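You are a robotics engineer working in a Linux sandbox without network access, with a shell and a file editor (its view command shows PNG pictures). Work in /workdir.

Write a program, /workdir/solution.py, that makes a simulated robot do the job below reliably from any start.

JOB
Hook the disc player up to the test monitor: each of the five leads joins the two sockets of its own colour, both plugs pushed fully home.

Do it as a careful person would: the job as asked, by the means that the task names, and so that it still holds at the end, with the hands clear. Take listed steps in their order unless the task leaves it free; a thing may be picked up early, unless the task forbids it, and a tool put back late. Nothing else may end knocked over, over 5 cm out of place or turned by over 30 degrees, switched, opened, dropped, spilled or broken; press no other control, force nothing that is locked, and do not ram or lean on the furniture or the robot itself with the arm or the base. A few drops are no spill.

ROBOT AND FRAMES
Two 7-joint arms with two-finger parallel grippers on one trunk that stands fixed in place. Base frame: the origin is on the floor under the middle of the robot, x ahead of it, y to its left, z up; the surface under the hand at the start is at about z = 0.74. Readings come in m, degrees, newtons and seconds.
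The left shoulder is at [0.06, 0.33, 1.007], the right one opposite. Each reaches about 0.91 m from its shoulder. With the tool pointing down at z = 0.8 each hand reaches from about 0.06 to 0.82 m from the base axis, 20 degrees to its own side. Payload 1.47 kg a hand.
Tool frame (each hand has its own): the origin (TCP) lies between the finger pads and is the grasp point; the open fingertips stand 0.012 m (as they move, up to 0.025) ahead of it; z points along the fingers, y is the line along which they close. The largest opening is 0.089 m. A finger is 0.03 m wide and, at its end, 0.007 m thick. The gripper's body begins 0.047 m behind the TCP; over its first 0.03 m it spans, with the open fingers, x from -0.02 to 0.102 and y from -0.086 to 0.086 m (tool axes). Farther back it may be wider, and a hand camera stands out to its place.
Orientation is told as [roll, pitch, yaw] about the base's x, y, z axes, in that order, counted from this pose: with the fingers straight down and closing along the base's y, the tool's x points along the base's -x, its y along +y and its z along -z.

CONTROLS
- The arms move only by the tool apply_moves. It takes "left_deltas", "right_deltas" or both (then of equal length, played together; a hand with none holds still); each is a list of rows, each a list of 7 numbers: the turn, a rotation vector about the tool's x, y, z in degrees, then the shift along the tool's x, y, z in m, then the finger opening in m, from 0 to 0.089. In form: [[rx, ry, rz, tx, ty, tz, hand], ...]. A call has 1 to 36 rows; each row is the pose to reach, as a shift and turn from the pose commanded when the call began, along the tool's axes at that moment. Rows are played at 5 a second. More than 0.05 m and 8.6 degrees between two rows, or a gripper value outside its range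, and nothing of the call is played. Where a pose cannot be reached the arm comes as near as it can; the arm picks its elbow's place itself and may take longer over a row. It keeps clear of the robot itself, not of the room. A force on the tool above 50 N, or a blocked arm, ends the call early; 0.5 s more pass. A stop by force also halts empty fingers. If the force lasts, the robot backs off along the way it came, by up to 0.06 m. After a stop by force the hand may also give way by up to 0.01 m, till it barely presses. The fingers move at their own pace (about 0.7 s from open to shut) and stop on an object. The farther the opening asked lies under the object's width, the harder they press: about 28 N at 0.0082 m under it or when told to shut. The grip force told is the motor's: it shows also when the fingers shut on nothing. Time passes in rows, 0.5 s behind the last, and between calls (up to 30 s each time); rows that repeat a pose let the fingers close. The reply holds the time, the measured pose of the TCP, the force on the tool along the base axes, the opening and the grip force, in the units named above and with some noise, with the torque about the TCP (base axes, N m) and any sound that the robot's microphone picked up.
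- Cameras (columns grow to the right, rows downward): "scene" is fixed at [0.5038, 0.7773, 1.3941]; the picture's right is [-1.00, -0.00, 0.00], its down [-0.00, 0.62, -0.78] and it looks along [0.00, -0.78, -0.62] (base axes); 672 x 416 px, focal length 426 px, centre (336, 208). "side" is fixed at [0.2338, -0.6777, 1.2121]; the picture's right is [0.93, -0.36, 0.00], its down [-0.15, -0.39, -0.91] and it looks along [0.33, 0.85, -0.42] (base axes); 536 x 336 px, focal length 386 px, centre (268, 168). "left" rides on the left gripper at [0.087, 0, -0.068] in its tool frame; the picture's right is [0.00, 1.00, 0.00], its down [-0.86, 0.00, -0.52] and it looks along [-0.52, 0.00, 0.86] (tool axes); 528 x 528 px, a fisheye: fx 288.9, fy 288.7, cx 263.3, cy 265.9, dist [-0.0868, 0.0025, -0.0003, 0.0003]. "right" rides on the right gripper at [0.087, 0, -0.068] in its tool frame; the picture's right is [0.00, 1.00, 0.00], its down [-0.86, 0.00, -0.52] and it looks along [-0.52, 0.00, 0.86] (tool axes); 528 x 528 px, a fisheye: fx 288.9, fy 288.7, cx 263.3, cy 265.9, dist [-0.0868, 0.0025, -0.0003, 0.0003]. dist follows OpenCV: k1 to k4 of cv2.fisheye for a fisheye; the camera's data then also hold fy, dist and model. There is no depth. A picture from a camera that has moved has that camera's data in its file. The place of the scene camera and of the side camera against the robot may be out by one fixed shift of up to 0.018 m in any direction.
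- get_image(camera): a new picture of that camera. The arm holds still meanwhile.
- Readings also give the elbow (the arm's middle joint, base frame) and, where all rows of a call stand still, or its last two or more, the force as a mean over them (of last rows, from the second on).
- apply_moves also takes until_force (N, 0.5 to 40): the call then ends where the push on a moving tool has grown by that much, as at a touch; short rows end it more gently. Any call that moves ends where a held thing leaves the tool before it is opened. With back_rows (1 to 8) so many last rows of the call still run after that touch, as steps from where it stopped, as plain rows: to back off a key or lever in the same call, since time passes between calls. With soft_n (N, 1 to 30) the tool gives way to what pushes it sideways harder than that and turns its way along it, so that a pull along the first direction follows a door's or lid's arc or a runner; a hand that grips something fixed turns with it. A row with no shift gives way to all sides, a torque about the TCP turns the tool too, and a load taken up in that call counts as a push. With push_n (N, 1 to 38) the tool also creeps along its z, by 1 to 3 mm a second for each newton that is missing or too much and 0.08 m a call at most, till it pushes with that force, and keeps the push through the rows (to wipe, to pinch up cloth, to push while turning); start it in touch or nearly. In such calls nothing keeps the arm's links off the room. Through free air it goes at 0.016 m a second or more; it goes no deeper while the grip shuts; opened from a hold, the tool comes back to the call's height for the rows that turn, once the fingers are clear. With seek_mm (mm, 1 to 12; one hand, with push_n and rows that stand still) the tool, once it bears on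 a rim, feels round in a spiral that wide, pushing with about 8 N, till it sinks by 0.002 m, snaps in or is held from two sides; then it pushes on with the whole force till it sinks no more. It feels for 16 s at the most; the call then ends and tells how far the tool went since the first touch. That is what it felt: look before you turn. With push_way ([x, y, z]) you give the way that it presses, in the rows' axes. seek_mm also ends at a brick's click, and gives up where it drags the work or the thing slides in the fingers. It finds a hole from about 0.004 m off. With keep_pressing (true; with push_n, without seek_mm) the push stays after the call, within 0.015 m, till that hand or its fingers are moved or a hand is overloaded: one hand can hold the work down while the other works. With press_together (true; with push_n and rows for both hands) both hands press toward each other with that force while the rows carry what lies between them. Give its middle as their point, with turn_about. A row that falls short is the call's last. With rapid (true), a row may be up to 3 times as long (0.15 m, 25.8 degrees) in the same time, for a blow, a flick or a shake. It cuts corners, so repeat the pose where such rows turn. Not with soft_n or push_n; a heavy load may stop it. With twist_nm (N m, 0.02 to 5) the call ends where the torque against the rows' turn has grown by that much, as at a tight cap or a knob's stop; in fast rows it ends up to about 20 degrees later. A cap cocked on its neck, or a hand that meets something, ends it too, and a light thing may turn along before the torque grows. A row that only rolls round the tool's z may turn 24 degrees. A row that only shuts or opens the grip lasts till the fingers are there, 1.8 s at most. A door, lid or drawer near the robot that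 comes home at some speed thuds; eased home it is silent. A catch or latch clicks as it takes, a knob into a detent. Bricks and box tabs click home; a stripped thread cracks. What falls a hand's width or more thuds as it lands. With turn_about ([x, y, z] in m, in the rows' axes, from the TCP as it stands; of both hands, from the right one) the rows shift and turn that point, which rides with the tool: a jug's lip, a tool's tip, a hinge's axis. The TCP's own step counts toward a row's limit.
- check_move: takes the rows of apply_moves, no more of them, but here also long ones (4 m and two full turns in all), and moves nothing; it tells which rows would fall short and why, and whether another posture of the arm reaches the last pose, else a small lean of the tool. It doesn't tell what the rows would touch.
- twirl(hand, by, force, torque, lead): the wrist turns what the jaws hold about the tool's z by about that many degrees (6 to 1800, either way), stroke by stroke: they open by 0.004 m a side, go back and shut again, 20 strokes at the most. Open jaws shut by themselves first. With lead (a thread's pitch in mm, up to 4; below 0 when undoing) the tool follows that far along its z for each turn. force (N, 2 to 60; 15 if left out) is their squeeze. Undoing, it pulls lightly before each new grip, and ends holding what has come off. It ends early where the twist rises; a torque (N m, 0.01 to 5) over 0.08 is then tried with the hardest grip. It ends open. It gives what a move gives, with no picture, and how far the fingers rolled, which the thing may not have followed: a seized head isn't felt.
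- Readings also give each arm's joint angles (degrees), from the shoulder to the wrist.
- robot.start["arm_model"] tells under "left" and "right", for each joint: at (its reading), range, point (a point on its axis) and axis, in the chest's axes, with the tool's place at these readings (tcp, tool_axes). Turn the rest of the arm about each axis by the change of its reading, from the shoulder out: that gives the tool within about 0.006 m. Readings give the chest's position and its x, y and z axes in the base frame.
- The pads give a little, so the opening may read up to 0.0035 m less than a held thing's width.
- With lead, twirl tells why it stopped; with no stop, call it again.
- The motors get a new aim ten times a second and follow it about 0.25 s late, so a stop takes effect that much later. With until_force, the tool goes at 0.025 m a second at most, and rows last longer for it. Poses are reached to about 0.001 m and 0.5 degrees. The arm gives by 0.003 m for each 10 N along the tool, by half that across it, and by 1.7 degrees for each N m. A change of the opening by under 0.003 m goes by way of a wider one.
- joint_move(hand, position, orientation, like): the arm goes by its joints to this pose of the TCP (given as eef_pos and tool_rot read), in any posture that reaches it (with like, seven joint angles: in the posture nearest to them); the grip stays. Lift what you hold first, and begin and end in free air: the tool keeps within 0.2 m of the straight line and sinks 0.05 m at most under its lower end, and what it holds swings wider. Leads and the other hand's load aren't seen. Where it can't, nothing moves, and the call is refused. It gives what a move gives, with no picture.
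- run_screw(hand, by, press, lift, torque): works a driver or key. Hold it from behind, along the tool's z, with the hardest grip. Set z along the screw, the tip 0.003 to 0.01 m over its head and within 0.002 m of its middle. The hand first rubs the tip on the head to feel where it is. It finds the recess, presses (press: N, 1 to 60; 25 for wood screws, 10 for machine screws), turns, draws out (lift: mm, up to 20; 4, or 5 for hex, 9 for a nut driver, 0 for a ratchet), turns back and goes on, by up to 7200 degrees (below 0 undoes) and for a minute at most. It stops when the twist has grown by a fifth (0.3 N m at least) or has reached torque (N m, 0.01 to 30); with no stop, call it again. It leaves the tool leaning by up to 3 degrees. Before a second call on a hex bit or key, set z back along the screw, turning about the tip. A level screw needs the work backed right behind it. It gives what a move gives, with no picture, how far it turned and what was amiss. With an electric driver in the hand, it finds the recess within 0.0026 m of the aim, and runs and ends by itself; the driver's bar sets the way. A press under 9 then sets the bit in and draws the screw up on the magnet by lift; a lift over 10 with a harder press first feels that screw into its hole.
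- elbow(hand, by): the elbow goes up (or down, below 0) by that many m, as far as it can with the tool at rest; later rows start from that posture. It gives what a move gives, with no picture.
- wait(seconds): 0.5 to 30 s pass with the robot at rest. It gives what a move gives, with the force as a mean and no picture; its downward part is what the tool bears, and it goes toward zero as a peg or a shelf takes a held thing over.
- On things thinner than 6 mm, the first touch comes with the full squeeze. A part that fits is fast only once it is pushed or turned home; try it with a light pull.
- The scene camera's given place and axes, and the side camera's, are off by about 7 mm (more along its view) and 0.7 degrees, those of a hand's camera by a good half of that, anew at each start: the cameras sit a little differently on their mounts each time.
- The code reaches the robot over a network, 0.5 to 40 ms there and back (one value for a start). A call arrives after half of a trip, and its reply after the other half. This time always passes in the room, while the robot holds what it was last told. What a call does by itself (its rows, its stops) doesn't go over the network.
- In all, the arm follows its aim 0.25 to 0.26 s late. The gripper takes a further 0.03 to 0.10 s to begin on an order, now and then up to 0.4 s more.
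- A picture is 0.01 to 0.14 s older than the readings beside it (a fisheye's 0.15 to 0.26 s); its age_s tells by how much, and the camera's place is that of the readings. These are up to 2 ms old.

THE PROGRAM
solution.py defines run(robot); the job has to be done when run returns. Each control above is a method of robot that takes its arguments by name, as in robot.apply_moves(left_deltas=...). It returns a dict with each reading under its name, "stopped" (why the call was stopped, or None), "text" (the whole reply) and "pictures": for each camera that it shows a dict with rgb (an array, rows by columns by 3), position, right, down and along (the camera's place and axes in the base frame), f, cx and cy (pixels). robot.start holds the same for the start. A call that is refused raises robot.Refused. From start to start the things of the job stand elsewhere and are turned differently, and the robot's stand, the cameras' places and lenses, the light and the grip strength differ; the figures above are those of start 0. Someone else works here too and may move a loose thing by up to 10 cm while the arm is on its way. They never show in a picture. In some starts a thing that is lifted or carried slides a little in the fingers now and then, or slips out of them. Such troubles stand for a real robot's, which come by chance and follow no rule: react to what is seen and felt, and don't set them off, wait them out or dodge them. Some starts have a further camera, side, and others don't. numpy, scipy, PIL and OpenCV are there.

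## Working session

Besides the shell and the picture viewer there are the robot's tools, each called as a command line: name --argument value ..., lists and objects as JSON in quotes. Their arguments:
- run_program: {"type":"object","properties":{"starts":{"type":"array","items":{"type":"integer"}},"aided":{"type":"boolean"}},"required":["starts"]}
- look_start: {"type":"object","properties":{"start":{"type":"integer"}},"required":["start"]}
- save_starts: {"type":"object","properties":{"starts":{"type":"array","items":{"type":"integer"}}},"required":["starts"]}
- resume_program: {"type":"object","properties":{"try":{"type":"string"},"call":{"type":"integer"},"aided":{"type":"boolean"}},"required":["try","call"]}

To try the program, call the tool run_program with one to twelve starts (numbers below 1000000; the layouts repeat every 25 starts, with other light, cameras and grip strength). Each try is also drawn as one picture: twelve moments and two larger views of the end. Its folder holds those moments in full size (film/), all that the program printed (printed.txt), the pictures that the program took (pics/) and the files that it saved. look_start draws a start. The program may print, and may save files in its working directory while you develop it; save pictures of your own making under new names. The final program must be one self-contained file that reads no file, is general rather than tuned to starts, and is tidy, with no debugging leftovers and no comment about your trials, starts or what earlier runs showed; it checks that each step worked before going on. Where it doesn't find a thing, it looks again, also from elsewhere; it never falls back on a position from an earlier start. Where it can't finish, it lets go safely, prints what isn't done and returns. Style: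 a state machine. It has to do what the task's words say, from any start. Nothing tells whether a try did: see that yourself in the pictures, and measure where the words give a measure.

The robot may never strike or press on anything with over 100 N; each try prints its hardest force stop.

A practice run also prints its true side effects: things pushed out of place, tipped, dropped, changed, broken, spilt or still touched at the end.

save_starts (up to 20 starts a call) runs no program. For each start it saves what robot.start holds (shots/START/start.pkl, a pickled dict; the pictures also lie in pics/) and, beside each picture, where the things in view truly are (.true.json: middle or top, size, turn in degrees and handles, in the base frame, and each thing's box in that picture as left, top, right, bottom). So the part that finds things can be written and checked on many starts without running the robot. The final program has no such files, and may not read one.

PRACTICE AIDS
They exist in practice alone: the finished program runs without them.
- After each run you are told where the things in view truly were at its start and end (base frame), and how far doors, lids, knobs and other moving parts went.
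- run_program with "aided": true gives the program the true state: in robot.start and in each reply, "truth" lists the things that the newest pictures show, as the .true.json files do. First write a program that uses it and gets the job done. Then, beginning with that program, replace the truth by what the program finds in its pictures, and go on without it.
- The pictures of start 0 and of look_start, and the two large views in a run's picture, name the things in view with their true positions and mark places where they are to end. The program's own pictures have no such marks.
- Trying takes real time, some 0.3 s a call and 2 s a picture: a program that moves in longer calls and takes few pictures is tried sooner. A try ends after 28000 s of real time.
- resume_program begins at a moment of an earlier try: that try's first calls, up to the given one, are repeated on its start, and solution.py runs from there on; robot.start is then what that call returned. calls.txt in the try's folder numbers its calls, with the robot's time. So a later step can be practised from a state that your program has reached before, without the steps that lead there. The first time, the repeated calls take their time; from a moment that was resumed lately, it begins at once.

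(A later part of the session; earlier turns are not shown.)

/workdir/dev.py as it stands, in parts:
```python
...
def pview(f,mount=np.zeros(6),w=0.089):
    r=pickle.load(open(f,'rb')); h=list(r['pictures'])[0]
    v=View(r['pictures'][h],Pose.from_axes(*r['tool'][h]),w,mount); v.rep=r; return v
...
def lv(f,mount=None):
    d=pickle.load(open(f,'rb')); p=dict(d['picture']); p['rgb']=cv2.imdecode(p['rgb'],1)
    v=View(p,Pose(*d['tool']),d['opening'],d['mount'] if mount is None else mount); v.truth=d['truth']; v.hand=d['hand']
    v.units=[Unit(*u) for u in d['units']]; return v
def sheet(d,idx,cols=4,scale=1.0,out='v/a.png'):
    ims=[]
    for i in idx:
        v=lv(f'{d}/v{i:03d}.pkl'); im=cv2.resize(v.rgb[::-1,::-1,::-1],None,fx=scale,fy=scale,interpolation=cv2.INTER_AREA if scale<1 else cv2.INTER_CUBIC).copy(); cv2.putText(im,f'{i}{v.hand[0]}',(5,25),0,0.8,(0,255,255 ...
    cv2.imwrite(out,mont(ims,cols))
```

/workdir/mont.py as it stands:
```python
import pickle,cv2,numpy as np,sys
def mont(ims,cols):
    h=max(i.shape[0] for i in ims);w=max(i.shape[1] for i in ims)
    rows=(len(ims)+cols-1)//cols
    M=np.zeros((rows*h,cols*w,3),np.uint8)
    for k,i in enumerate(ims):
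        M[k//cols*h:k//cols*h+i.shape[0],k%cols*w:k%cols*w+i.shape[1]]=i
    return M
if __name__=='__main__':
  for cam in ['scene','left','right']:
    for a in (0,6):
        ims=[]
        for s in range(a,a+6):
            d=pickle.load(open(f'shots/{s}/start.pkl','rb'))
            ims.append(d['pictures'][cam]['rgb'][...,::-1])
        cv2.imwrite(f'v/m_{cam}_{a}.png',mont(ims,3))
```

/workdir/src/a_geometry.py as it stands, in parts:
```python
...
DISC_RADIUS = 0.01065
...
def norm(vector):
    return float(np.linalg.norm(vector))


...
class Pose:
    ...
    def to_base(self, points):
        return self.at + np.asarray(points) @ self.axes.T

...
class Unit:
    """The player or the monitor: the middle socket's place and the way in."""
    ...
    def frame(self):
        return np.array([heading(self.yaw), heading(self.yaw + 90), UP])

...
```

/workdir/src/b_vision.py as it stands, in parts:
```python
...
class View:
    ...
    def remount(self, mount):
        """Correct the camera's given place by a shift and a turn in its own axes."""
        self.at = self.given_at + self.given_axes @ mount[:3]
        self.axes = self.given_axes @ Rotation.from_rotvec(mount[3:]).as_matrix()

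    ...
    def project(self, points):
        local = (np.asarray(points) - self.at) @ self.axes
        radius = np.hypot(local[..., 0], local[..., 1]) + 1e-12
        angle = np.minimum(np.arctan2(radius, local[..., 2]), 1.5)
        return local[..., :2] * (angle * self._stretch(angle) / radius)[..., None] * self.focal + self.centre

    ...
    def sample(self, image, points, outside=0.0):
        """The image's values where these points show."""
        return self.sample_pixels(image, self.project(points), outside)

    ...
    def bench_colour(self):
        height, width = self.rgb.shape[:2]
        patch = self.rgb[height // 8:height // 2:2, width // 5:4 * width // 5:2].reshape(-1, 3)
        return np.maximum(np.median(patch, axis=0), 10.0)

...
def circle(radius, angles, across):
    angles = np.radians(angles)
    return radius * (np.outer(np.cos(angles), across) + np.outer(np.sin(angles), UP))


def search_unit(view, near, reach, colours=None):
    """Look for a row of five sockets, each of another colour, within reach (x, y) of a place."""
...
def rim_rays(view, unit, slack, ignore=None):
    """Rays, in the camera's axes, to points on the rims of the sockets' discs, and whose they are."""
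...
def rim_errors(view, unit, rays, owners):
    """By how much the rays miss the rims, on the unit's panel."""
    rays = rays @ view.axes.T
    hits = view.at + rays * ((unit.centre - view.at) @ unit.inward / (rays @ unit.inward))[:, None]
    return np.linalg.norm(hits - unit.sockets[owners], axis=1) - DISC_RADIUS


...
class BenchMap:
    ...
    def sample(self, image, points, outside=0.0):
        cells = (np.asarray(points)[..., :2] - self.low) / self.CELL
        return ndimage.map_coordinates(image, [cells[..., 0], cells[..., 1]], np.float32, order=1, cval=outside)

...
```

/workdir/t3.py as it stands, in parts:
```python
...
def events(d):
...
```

```bash
cd /workdir; sed -n 26,100p runs/008_start1/log.txt | cut -c1-330 | grep -v STATE; grep -n -B12 -m2 'GIVE UP blocked' runs/008_start10/log.txt | cut -c1-260
```

```text
   #19 t=18.5 apply  l n9 [0.5147, 0.3903, 1.0012] [0.2, 0.1, -0.1] F[-0.52, 0.29, 0.22] w0.0888 r n9 [0.5102, -0.112, 0.9989] [0.0, -0.3, 0.0] F[-0.32, -0.27, 0.44] w0.0888 
   #20 VIEW 12 left real 43
   #21 VIEW 13 right real 45
plugs [('r', [0.457, -0.201], -84.0, 0.99), ('r', [0.397, 0.293], 96.0, 0.99), ('o', [0.585, -0.163], -90.0, 1.0), ('o', [0.589, 0.333], 96.0, 0.99), ('g', [0.561, -0.077], -84.0, 1.0), ('g', [0.561, 0.419], 90.0, 1.0), ('b', [0.639, -0.087], -90.0, 1.0), ('b', [0.651, 0.409], 90.0, 0.99), ('w', [0.531, -0.141], -84.0, 0.97), ('
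STEP blue left [0.6416 0.0991 0.7437] 94.0794 0.0 0.0 cable Plug(colour='blue', at=array([ 0.63183986, -0.00515592,  0.74597569]), yaw=np.float64(86.54049057482985), score=1.0)
   #22 t=25.1 apply  r n6 [0.5077, -0.3049, 0.998] [0.1, -0.3, 0.0] F[0.6, 0.1, -0.1] w0.0888 
   #23 t=28.9 apply  l n16 [0.6399, 0.0984, 0.8284] [0.0, -0.1, 94.3] F[0.28, -0.25, 0.33] w0.0164 
   #24 VIEW 14 left real 61
   #25 t=29.9 apply  l n2 [0.6402, 0.1007, 0.8016] [0.1, 0.2, 91.3] F[0.3, 0.4, 0.1] w0.0164 
   #26 t=31.2 apply {'until_force': 8} l n2 [0.6428, 0.0976, 0.7823] [0.0, 0.2, 91.3] F[-0.2, -0.5, 1.2] w0.0164 
   #27 t=33.2 apply {'until_force': 5} l n6 [0.6413, 0.098, 0.7698] [-0.3, 0.3, 91.3] F[-0.7, 0.8, 0.1] w0.0164 ["stopped in row 6 (left hand): the force on the tool changed by as much as was asked; the commanded pose now lies on the row's line, as far along as the tool got"]
GIVE UP no cable
   #28 t=34.5 apply  l n4 [0.6408, 0.0984, 0.8344] [-0.3, 0.3, 91.4] F[-0.7, 0.4, -0.1] w0.0164 
   #29 t=38.4 apply  l n17 [0.5121, 0.3911, 1.0024] [0.2, 0.1, 0.3] F[-0.35, 0.84, 0.16] w0.0887 r n17 [0.5098, -0.1105, 1.0001] [0.0, -0.3, 0.0] F[-0.29, -0.24, -0.04] w0.0888 
   #30 VIEW 15 left real 74
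   #31 VIEW 16 right real 76
plugs [('r', [0.457, -0.202], -84.0, 1.0), ('r', [0.397, 0.294], 96.0, 1.0), ('o', [0.585, -0.164], -90.0, 1.0), ('o', [0.589, 0.336], 96.0, 0.99), ('g', [0.561, -0.076], -84.0, 1.0), ('g', [0.561, 0.42], 90.0, 1.0), ('b', [0.639, -0.086], -90.0, 1.0), ('b', [0.651, 0.408], 90.0, 1.0), ('w', [0.531, -0.144], -84.0, 0.97), ('w', 
STEP blue left [0.6414 0.1199 0.7437] 89.9178 0.0 0.0 cable Plug(colour='blue', at=array([0.63361713, 0.01555425, 0.74597569]), yaw=np.float64(86.56284268521523), score=1.0)
   #32 t=45.1 apply  r n5 [0.5113, -0.2847, 0.9994] [-0.1, 0.0, 0.0] F[-0.2, 0.2, -0.4] w0.0888 
   #33 t=48.6 apply  l n15 [0.6403, 0.1168, 0.8301] [0.4, 0.0, 89.8] F[0.31, 0.27, -0.04] w0.0158 
   #34 VIEW 17 left real 91
   #35 t=49.7 apply  l n2 [0.6405, 0.1193, 0.8014] [-0.1, 0.2, 90.7] F[-0.4, -0.5, 0.2] w0.0158 
   #36 t=51.0 apply {'until_force': 8} l n2 [0.6417, 0.122, 0.7812] [-0.1, 0.2, 90.7] F[0.2, 0.1, -0.5] w0.0158 
   #37 t=53.3 apply {'until_force': 5} l n6 [0.6412, 0.1203, 0.7678] [-0.4, 0.3, 90.9] F[0.4, 0.2, 0.4] w0.0158 ["stopped in row 6 (left hand): the force on the tool changed by as much as was asked; the commanded pose now lies on the row's line, as far along as the tool got"]
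GIVE UP no cable
   #38 t=54.6 apply  l n4 [0.6405, 0.1203, 0.8325] [-0.3, 0.3, 90.9] F[-0.2, 0.4, -0.1] w0.0158 
   #39 t=58.5 apply  l n17 [0.5136, 0.3896, 1.0018] [0.5, -0.1, 0.0] F[-0.21, 0.49, 0.34] w0.0888 r n17 [0.5127, -0.1089, 0.9992] [-0.1, 0.0, 0.0] F[-0.23, -0.1, -0.05] w0.0888 
   #40 VIEW 18 left real 104
   #41 VIEW 19 right real 106
plugs [('r', [0.457, -0.202], -84.0, 1.0), ('r', [0.397, 0.296], 96.0, 1.0), ('o', [0.583, -0.162], -90.0, 1.0), ('o', [0.589, 0.334], 96.0, 0.99), ('g', [0.561, -0.076], -84.0, 1.0), ('g', [0.561, 0.422], 90.0, 1.0), ('b', [0.639, -0.088], -90.0, 1.0), ('b', [0.651, 0.41], 90.0, 0.99), ('w', [0.531, -0.142], -84.0, 0.98), ('w',
STEP blue left [0.6395 0.1413 0.7437] 98.7405 0.0 0.0 cable Plug(colour='blue', at=array([0.63486435, 0.03885827, 0.74597569]), yaw=np.float64(86.54890913348711), score=1.0)
   #42 t=64.3 apply  r n5 [0.5126, -0.2629, 1.0001] [0.0, 0.0, 0.0] F[0.0, 0.4, -0.1] w0.0888 
   #43 t=68.2 apply  l n17 [0.6374, 0.1397, 0.8319] [0.0, 0.2, 98.7] F[0.06, -0.43, 0.1] w0.0163 
   #44 VIEW 20 left real 119
   #45 t=69.5 apply  l n2 [0.6392, 0.1414, 0.8012] [0.2, 0.2, 99.7] F[1.0, 0.0, -0.7] w0.0163 
   #46 t=70.7 apply {'until_force': 8} l n2 [0.6393, 0.1424, 0.7815] [0.2, 0.2, 99.8] F[0.2, -0.8, -0.1] w0.0163 
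   #47 t=72.9 apply {'until_force': 5} l n6 [0.6395, 0.141, 0.7671] [-0.2, 0.3, 99.8] F[0.5, -0.1, 0.9] w0.0163 ["stopped in row 6 (left hand): the force on the tool changed by as much as was asked; the commanded pose now lies on the row's line, as far along as the tool got"]
   #48 t=74.2 apply  l n3 [0.6391, 0.1424, 0.7669] [0.2, 0.0, 99.8] F[-0.12, -0.1, 0.3] w0.0022 
   #49 t=76.5 apply  l n8 [0.6348, 0.0382, 0.7991] [-0.1, -0.1, 86.5] F[-0.1, -0.4, 1.0] w0.0022 
   #50 t=78.8 apply {'until_force': 5} l n7 [0.6355, 0.0377, 0.7667] [-0.1, -0.1, 86.5] F[0.2, 0.4, 2.0] w0.0022 ["stopped in row 7 (left hand): the force on the tool changed by as much as was asked; the commanded pose now lies on the row's line, as far along as the tool got"]
   #51 t=80.1 apply  l n3 [0.6343, 0.0364, 0.7677] [-0.6, -0.1, 86.4] F[-3.59, 0.58, 3.96] w0.0190 
   #52 t=81.4 apply  l n4 [0.6362, 0.0379, 0.8315] [-0.1, -0.1, 86.5] F[-0.5, 0.1, 0.0] w0.0199 
   #53 t=85.5 apply  l n16 [0.511, 0.3906, 0.9996] [-0.1, -0.1, 0.0] F[-0.11, 0.42, 0.3] w0.0888 r n16 [0.5114, -0.1099, 0.9985] [-0.1, 0.0, 0.0] F[0.05, 0.05, -0.16] w0.0888 
   #54 VIEW 21 left real 148
   #55 VIEW 22 right real 150
plugs [('r', [0.457, -0.202], -84.0, 1.0), ('r', [0.397, 0.296], 96.0, 1.0), ('o', [0.585, -0.164], -90.0, 0.99), ('o', [0.589, 0.334], 96.0, 0.99), ('g', [0.561, -0.076], -84.0, 1.0), ('g', [0.561, 0.42], 90.0, 1.0), ('b', [0.631, -0.194], -84.0, 1.0), ('b', [0.649, 0.302], 96.0, 0.99), ('w', [0.531, -0.142], -84.0, 0.99), ('w'
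STEP blue right [ 0.6308 -0.1942  0.746 ] -84.0 0 0.0  None
   #56 t=91.6 apply  r n15 [0.6306, -0.1942, 0.8328] [-0.1, -0.2, -83.9] F[0.06, -0.05, -0.24] w0.0248 
   #57 VIEW 23 right real 158
refined [ 0.6264 -0.1947  0.746 ] -88.2776 0.9491 by [-0.0044 -0.0004  0.    ]
   #58 t=93.1 apply  r n2 [0.6263, -0.1908, 0.8005] [0.0, 0.4, -88.3] F[0.5, 0.8, 0.9] w0.0248 
   #59 t=94.2 apply {'until_force': 8} r n2 [0.6268, -0.1893, 0.7838] [0.0, 0.5, -88.2] F[0.3, 0.4, 0.4] w0.0248 
   #60 t=96.0 apply {'until_force': 5} r n6 [0.6249, -0.1895, 0.7657] [0.0, 0.5, -88.2] F[1.0, -0.9, -0.3] w0.0248 
room (0.025, 0.0012) short -0.0005
   #61 t=97.3 apply  r n3 [0.6249, -0.1895, 0.7657] [0.1, 0.5, -88.2] F[-0.1, 0.1, 0.2] w0.0128 
   #62 VIEW 24 right real 167
held [-0.6  -3.    0.61] 0.94
   #63 t=102.3 apply  r n19 [0.6175, -0.007, 0.8485] [-0.1, 0.0, -3.6] F[0.28, -0.18, -0.13] w0.0128 
   #64 VIEW 25 right real 182
unit not located
   #65 t=104.3 apply  r n4 [0.6001, -0.0055, 0.8689] [-0.1, 0.1, -3.1] F[-0.46, -0.07, 0.29] w0.0128 
   #66 VIEW 26 right real 187
unit not located
   #67 t=106.2 apply  r n3 [0.5998, -0.0072, 0.8675] [-0.1, 0.0, -3.1] F[0.26, -0.13, -0.4] w0.0128 
   #68 VIEW 27 right real 192
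1080-   #674 VIEW 207 left real 2824
1081-   #675 VIEW 208 right real 2826
1082-plugs [('r', [0.443, -0.186], -90.0, 0.99), ('r', [0.427, 0.312], 90.0, 0.99), ('w', [0.593, 0.114], -36.0, 0.87), ('w', [0.583, 0.146], 18.0, 0.86)] missing 0
1083-STEP white left [0.5833 0.1457 0.7458] 18.0 0 -0.0  None
1084-STATE TAKE_PLUG
1085-   #676 t=1110.0 apply  l n9 [0.5855, 0.1438, 0.8285] [-0.1, -0.3, 18.1] F[-0.16, -0.16, -0.03] w0.0251 
1086-   #677 VIEW 209 left real 2832
1087-refined [0.5796 0.1469 0.7458] 21.5663 0.9793 by [-0.0038  0.0012  0.    ]
1088-   #678 t=1111.6 apply  l n2 [0.574, 0.1464, 0.8035] [0.2, 0.1, 21.4] F[0.2, 1.9, 0.8] w0.0251 
1089-   #679 t=1112.9 apply {'until_force': 8} l n3 [0.5739, 0.1447, 0.7823] [0.2, 0.2, 21.4] F[-0.2, 0.2, 0.1] w0.0251 
1090-   #680 t=1114.4 apply {'until_force': 5} l n6 [0.5751, 0.1463, 0.7748] [0.2, 0.2, 21.3] F[-0.4, 1.1, 2.0] w0.0251 ["stopped in row 5 (left hand): the force on the tool changed by as much as was asked; the commanded pose now lies on the row's line, as far
1091-room (0.025, 0.0012) short 0.0088
1092:GIVE UP blocked
--
1096-   #683 VIEW 210 left real 2851
1097-   #684 VIEW 211 right real 2853
1098-plugs [('r', [0.427, 0.312], 90.0, 0.99), ('r', [0.445, -0.188], -90.0, 0.99), ('w', [0.593, 0.11], -36.0, 0.96), ('w', [0.583, 0.148], 18.0, 0.87)] missing 0
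1099-STEP white left [0.583  0.1476 0.7458] 18.0 0 -0.0  None
1100-STATE TAKE_PLUG
1101-   #685 t=1122.2 apply  l n9 [0.5858, 0.1466, 0.8318] [-0.2, 0.2, 18.2] F[0.17, -0.17, -0.33] w0.0247 
1102-   #686 VIEW 212 left real 2860
1103-refined [0.5794 0.1488 0.7458] 23.5647 0.9667 by [-0.0036  0.0011  0.    ]
1104-   #687 t=1123.5 apply  l n2 [0.5745, 0.1462, 0.8018] [0.1, 0.0, 23.6] F[-0.3, -0.4, 0.6] w0.0247 
1105-   #688 t=1124.8 apply {'until_force': 8} l n2 [0.5742, 0.1471, 0.7827] [0.1, 0.0, 23.6] F[0.1, -0.1, 0.0] w0.0247 
1106-   #689 t=1126.5 apply {'until_force': 5} l n6 [0.5749, 0.1454, 0.7748] [0.0, 0.0, 23.6] F[0.1, 0.6, 1.3] w0.0247 ["stopped in row 6 (left hand): the force on the tool changed by as much as was asked; the commanded pose now lies on the row's line, as far 
1107-room (0.025, 0.0012) short 0.0088
1108:GIVE UP blocked
```

```bash
cd /workdir; python3 - <<'E'
from dev import *
ims=[]
for d,idx in (('runs/008_start1',(12,14,25,26,206)),('runs/008_start10',(16,209,29))):
    for i in idx:
        v=lv(f'{d}/v{i:03d}.pkl'); im=v.rgb[:,:,::-1].copy()
        for u in v.units:
            for s in u.sockets:
                p=v.project(s+circle(DISC_RADIUS,np.arange(0,360,10),u.frame[1])); 
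                for q in p[::3]: cv2.circle(im,tuple(np.round(q).astype(int)),0,(0,255,255))
        cs,_=cv2.findContours(v.clear,cv2.RETR_LIST,cv2.CHAIN_APPROX_NONE); cv2.drawContours(im,cs,-1,(255,0,255),1)
        im=im[::-1,::-1].copy(); cv2.putText(im,f'{i}{v.hand[0]}',(5,25),0,0.8,(0,255,255),2); ims.append(im)
cv2.imwrite('v/a.png',mont(ims,4))
E
```

```text
(no output)
```

View /workdir/v/a.png

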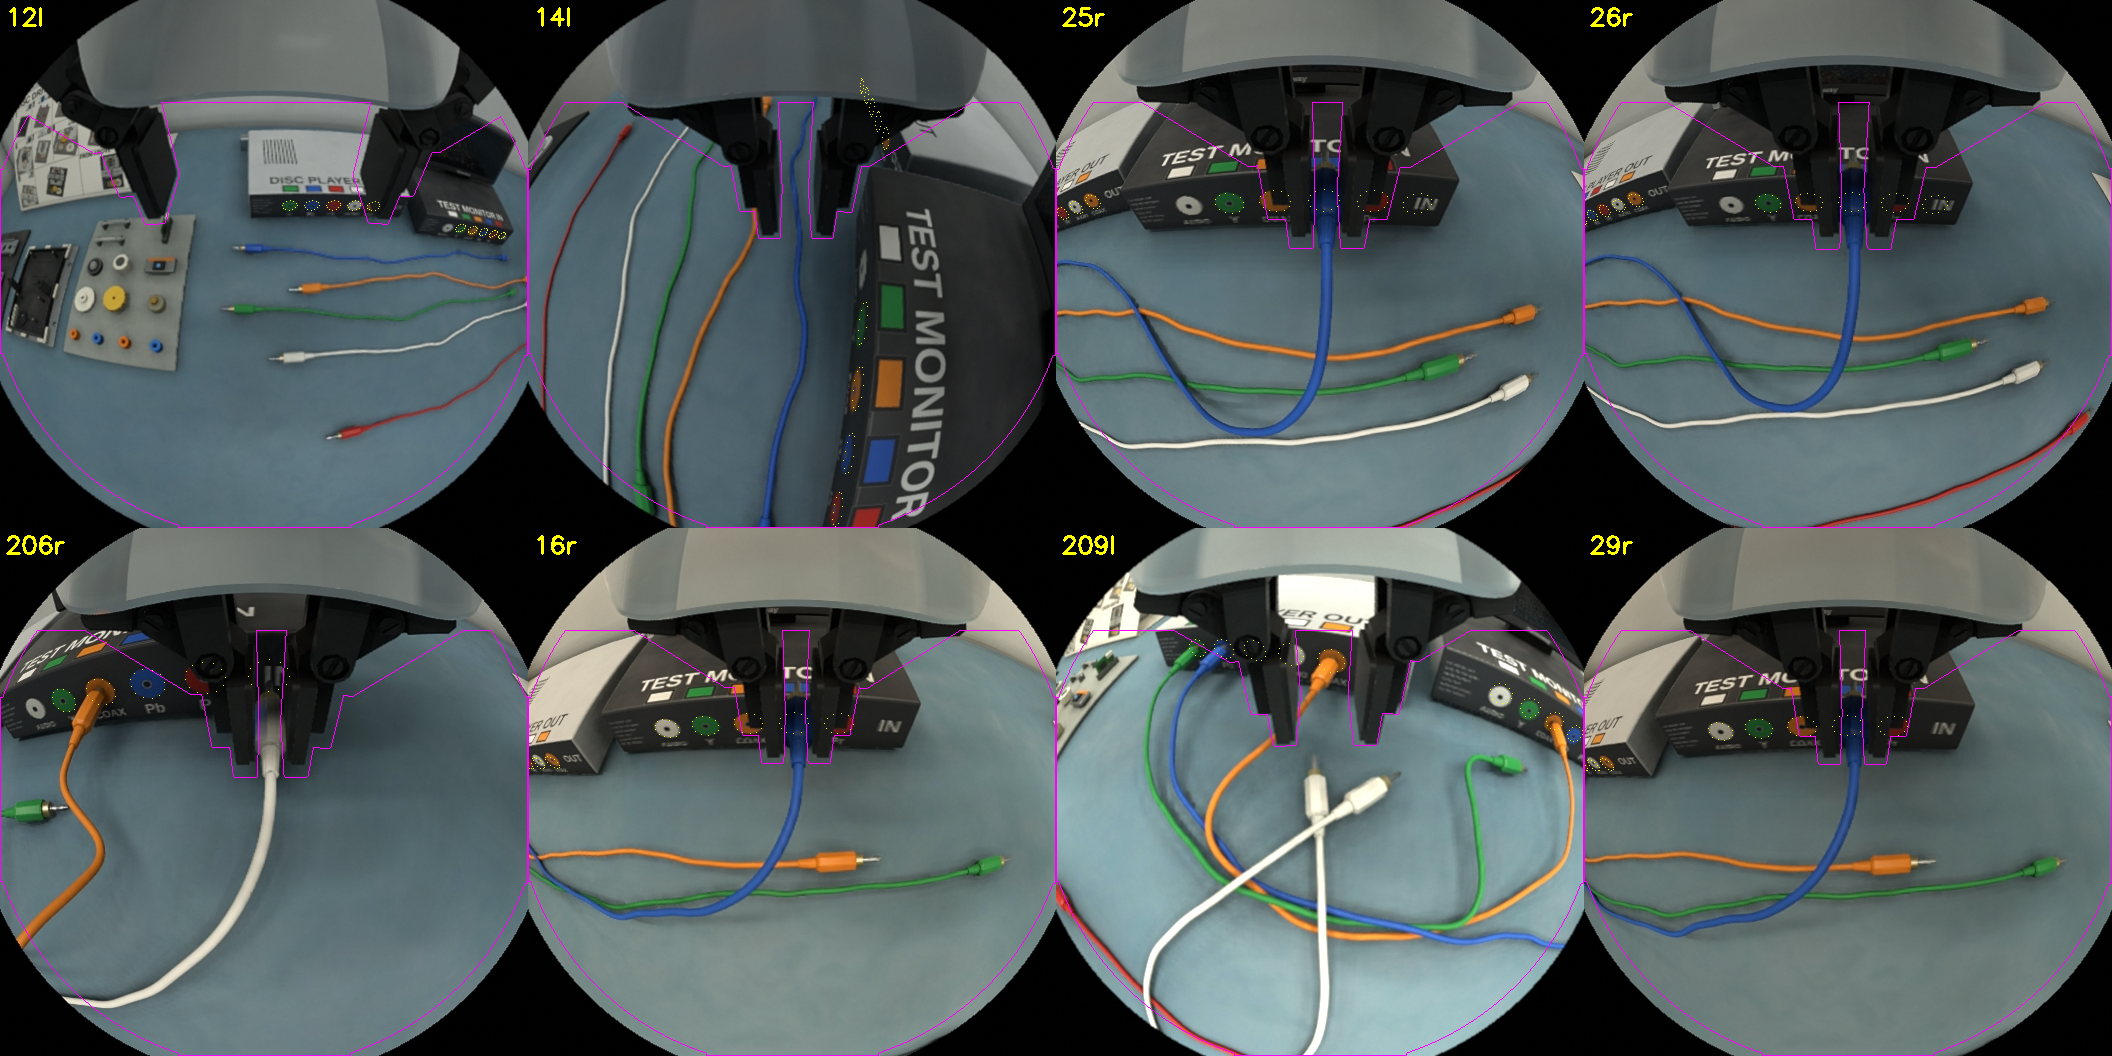

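```bash
cd /workdir; cat > t4.py <<'E'
from dev import *
import dev
def freefit(views,unit,free=True):
    def errors(g):
        unit.centre,unit.yaw=g[6:9].copy(),float(g[9]); dev.SOCKET_PITCH=0.033+g[10]*free; 
        T=[g[:3]/0.004,g[3:6]/0.007,g[10:]*10]
        for v,(r,o) in zip(views,rims):
            v.remount(g[:6]); T.append((rim_errors(v,unit,r,o)-g[11]*free)/(0.003*norm(v.at-unit.centre)))
        return np.concatenate(T)
    g=np.r_[np.zeros(6),unit.centre,unit.yaw,0,0]; errors0=None
    for v in views: v.remount(g[:6])
    for slack in (0.014,0.006,0.002):
        rims=[rim_rays(v,unit,slack) for v in views]
        g=least_squares(errors,g,x_scale=[.001]*3+[.003]*3+[.001]*3+[.5,.0003,.0003],loss='soft_l1').x; e=errors(g)
    dev.SOCKET_PITCH=0.033
    per=[ (np.mean(np.concatenate([rim_errors(v,unit,r[o==i],o[o==i]) for v,(r,o) in zip(views,rims)]))*1e3).round(2) for i in range(5)]
    print('  mount',(g[:6]*1e3).round(1),'centre',g[6:9].round(4),'yaw %.2f pitch %.2f r %.2f rms %.2f'%(g[9],33+g[10]*1e3,10.65+g[11]*1e3,np.sqrt(np.mean(e[8:]**2))),per)
for d in ('runs/008_start10','runs/008_start1'):
    U=lv(d+'/v012.pkl').units
    if d.endswith('1'): U[1]=Unit(U[1].centre+0.033*U[1].frame[1],U[1].yaw,('red','blue','orange','green','white'))
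    for k in (0,1):
        V=[lv(f'{d}/v{i:03d}.pkl') for i in range(2+k,12,2)]
        for free in (0,1): freefit(V,Unit(U[k].centre,U[k].yaw,U[k].colours),free)
V=[pview(f) for f in sorted(glob.glob('runs/004_start0/p0*.pkl'))[:16]]
for k,near in((0,[0.7,0.24,0.773]),(1,[0.7,-0.05,0.773])):
    vs=V[k::2][:7]
    u=search_unit(vs[0],np.array(near),(0.1,0.16))
    for free in (0,1): freefit(vs,Unit(u.centre,u.yaw,u.colours),free)
E
python3 t4.py
```

```text
  mount [ 0.9 -4.3  4.7  0.5 10.7  7.3] centre [0.6745 0.2346 0.7714] yaw -2.27 pitch 33.00 r 10.65 rms 0.37 [np.float64(0.0), np.float64(0.01), np.float64(-0.06), np.float64(-0.01), np.float64(-0.06)]
  mount [ 1.6 -2.9  5.7  4.5 10.5  7. ] centre [0.6724 0.2352 0.7726] yaw -2.12 pitch 32.47 r 10.48 rms 0.32 [np.float64(-0.0), np.float64(-0.13), np.float64(-0.19), np.float64(-0.14), np.float64(-0.08)]
  mount [ 2.5  0.1 -4.2 -4.7  2.2  0.9] centre [ 0.6959 -0.039   0.7735] yaw 0.59 pitch 33.00 r 10.65 rms 0.23 [np.float64(-0.1), np.float64(-0.14), np.float64(-0.1), np.float64(-0.12), np.float64(-0.07)]
  mount [ 2.2  0.6 -3.7 -3.3  2.2  1. ] centre [ 0.695  -0.0392  0.774 ] yaw 0.55 pitch 32.81 r 10.49 rms 0.18 [np.float64(-0.12), np.float64(-0.2), np.float64(-0.16), np.float64(-0.2), np.float64(-0.09)]
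  mount [  1.5   1.  -11.4  -9.5   4.3   0. ] centre [0.7096 0.2901 0.7717] yaw 2.03 pitch 33.00 r 10.65 rms 0.31 [np.float64(-0.09), np.float64(0.01), np.float64(-0.13), np.float64(-0.08), np.float64(-0.15)]
  mount [  1.2   0.2 -12.1 -11.7   4.3  -0. ] centre [0.7108 0.2898 0.771 ] yaw 2.00 pitch 33.32 r 10.64 rms 0.27 [np.float64(-0.02), np.float64(0.09), np.float64(-0.06), np.float64(0.0), np.float64(-0.08)]
  mount [ 2.3  6.4  6.2  4.6  0.2 -1.5] centre [0.6742 0.0221 0.7738] yaw -3.59 pitch 33.00 r 10.65 rms 0.24 [np.float64(-0.14), np.float64(-0.11), np.float64(-0.07), np.float64(-0.08), np.float64(-0.09)]
  mount [ 2.3  6.3  6.1  4.1  0.5 -1.2] centre [0.6744 0.0222 0.7736] yaw -3.63 pitch 33.07 r 10.57 rms 0.20 [np.float64(-0.13), np.float64(-0.1), np.float64(-0.05), np.float64(-0.07), np.float64(-0.09)]
  mount [-0.1 -1.6 -3.6  0.4 -2.8 -1.3] centre [0.692  0.2292 0.7716] yaw 8.45 pitch 33.00 r 10.65 rms 0.37 [np.float64(-0.14), np.float64(-0.04), np.float64(-0.19), np.float64(-0.12), np.float64(-0.14)]
  mount [ 0.5 -1.2 -3.2  1.8 -3.5 -1.7] centre [0.6913 0.2295 0.772 ] yaw 8.51 pitch 32.88 r 10.49 rms 0.31 [np.float64(-0.17), np.float64(-0.1), np.float64(-0.24), np.float64(-0.15), np.float64(-0.17)]
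  mount [-1.2  3.   3.9 -7.9 -1.4 -0.9] centre [ 0.6959 -0.0458  0.773 ] yaw -2.11 pitch 33.00 r 10.65 rms 0.30 [np.float64(-0.04), np.float64(-0.06), np.float64(0.02), np.float64(-0.04), np.float64(0.07)]
  mount [-1.3  3.2  4.  -7.4 -1.5 -0.8] centre [ 0.6956 -0.0461  0.7731] yaw -2.12 pitch 32.92 r 10.62 rms 0.30 [np.float64(-0.06), np.float64(-0.07), np.float64(0.0), np.float64(-0.05), np.float64(0.04)]
```

```bash
cd /workdir; cat > t5.py <<'E'
from t3 import *
rows=[]
for d in ('runs/008_start10','runs/008_start1'):
    seen=set()
    for view,col,st,mid,ax in events(d):
        for kind,n in ((st[:3],view),)+((('CAR',view-1),) if st=='INSERT' else ()):
            v=lv(f'{d}/v{n:03d}.pkl')
            if (col,kind,v.hand) in seen: continue
            seen.add((col,kind,v.hand))
            s=np.arange(-0.035,0.04,0.0002); a=np.arange(-0.008,0.008,0.0002)
            pts=v.tool.to_base(mid+s[None,:,None]*ax+a[:,None,None]*np.array([0,1,0]))
            im=np.stack([v.sample(v.rgb[...,k].astype(np.float32),pts) for k in (2,1,0)],-1)
            g=np.clip(255*(im/255)**0.6*1.2,0,255).astype(np.uint8)
            nrm=np.clip((im+3)/v.bench_colour[::-1]/(((im+3)/v.bench_colour[::-1]).mean(-1,keepdims=True))*110,0,255).astype(np.uint8)
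            o=np.hstack([g,nrm[:,200:]]).copy()
            for t in (0.015,0.02): cv2.line(o,(int((t+0.035)/0.0002),0),(int((t+0.035)/0.0002),10),(0,255,255))
            cv2.putText(o,f'{n}{v.hand[0]} {kind}',(3,15),0,0.5,(0,255,255),1); rows.append((col,kind,o))
rows.sort(key=lambda r:r[:2]); print(len(rows))
cv2.imwrite('v/a.png',mont([r[2] for r in rows],4))
E
python3 t5.py
```

```text
57
```

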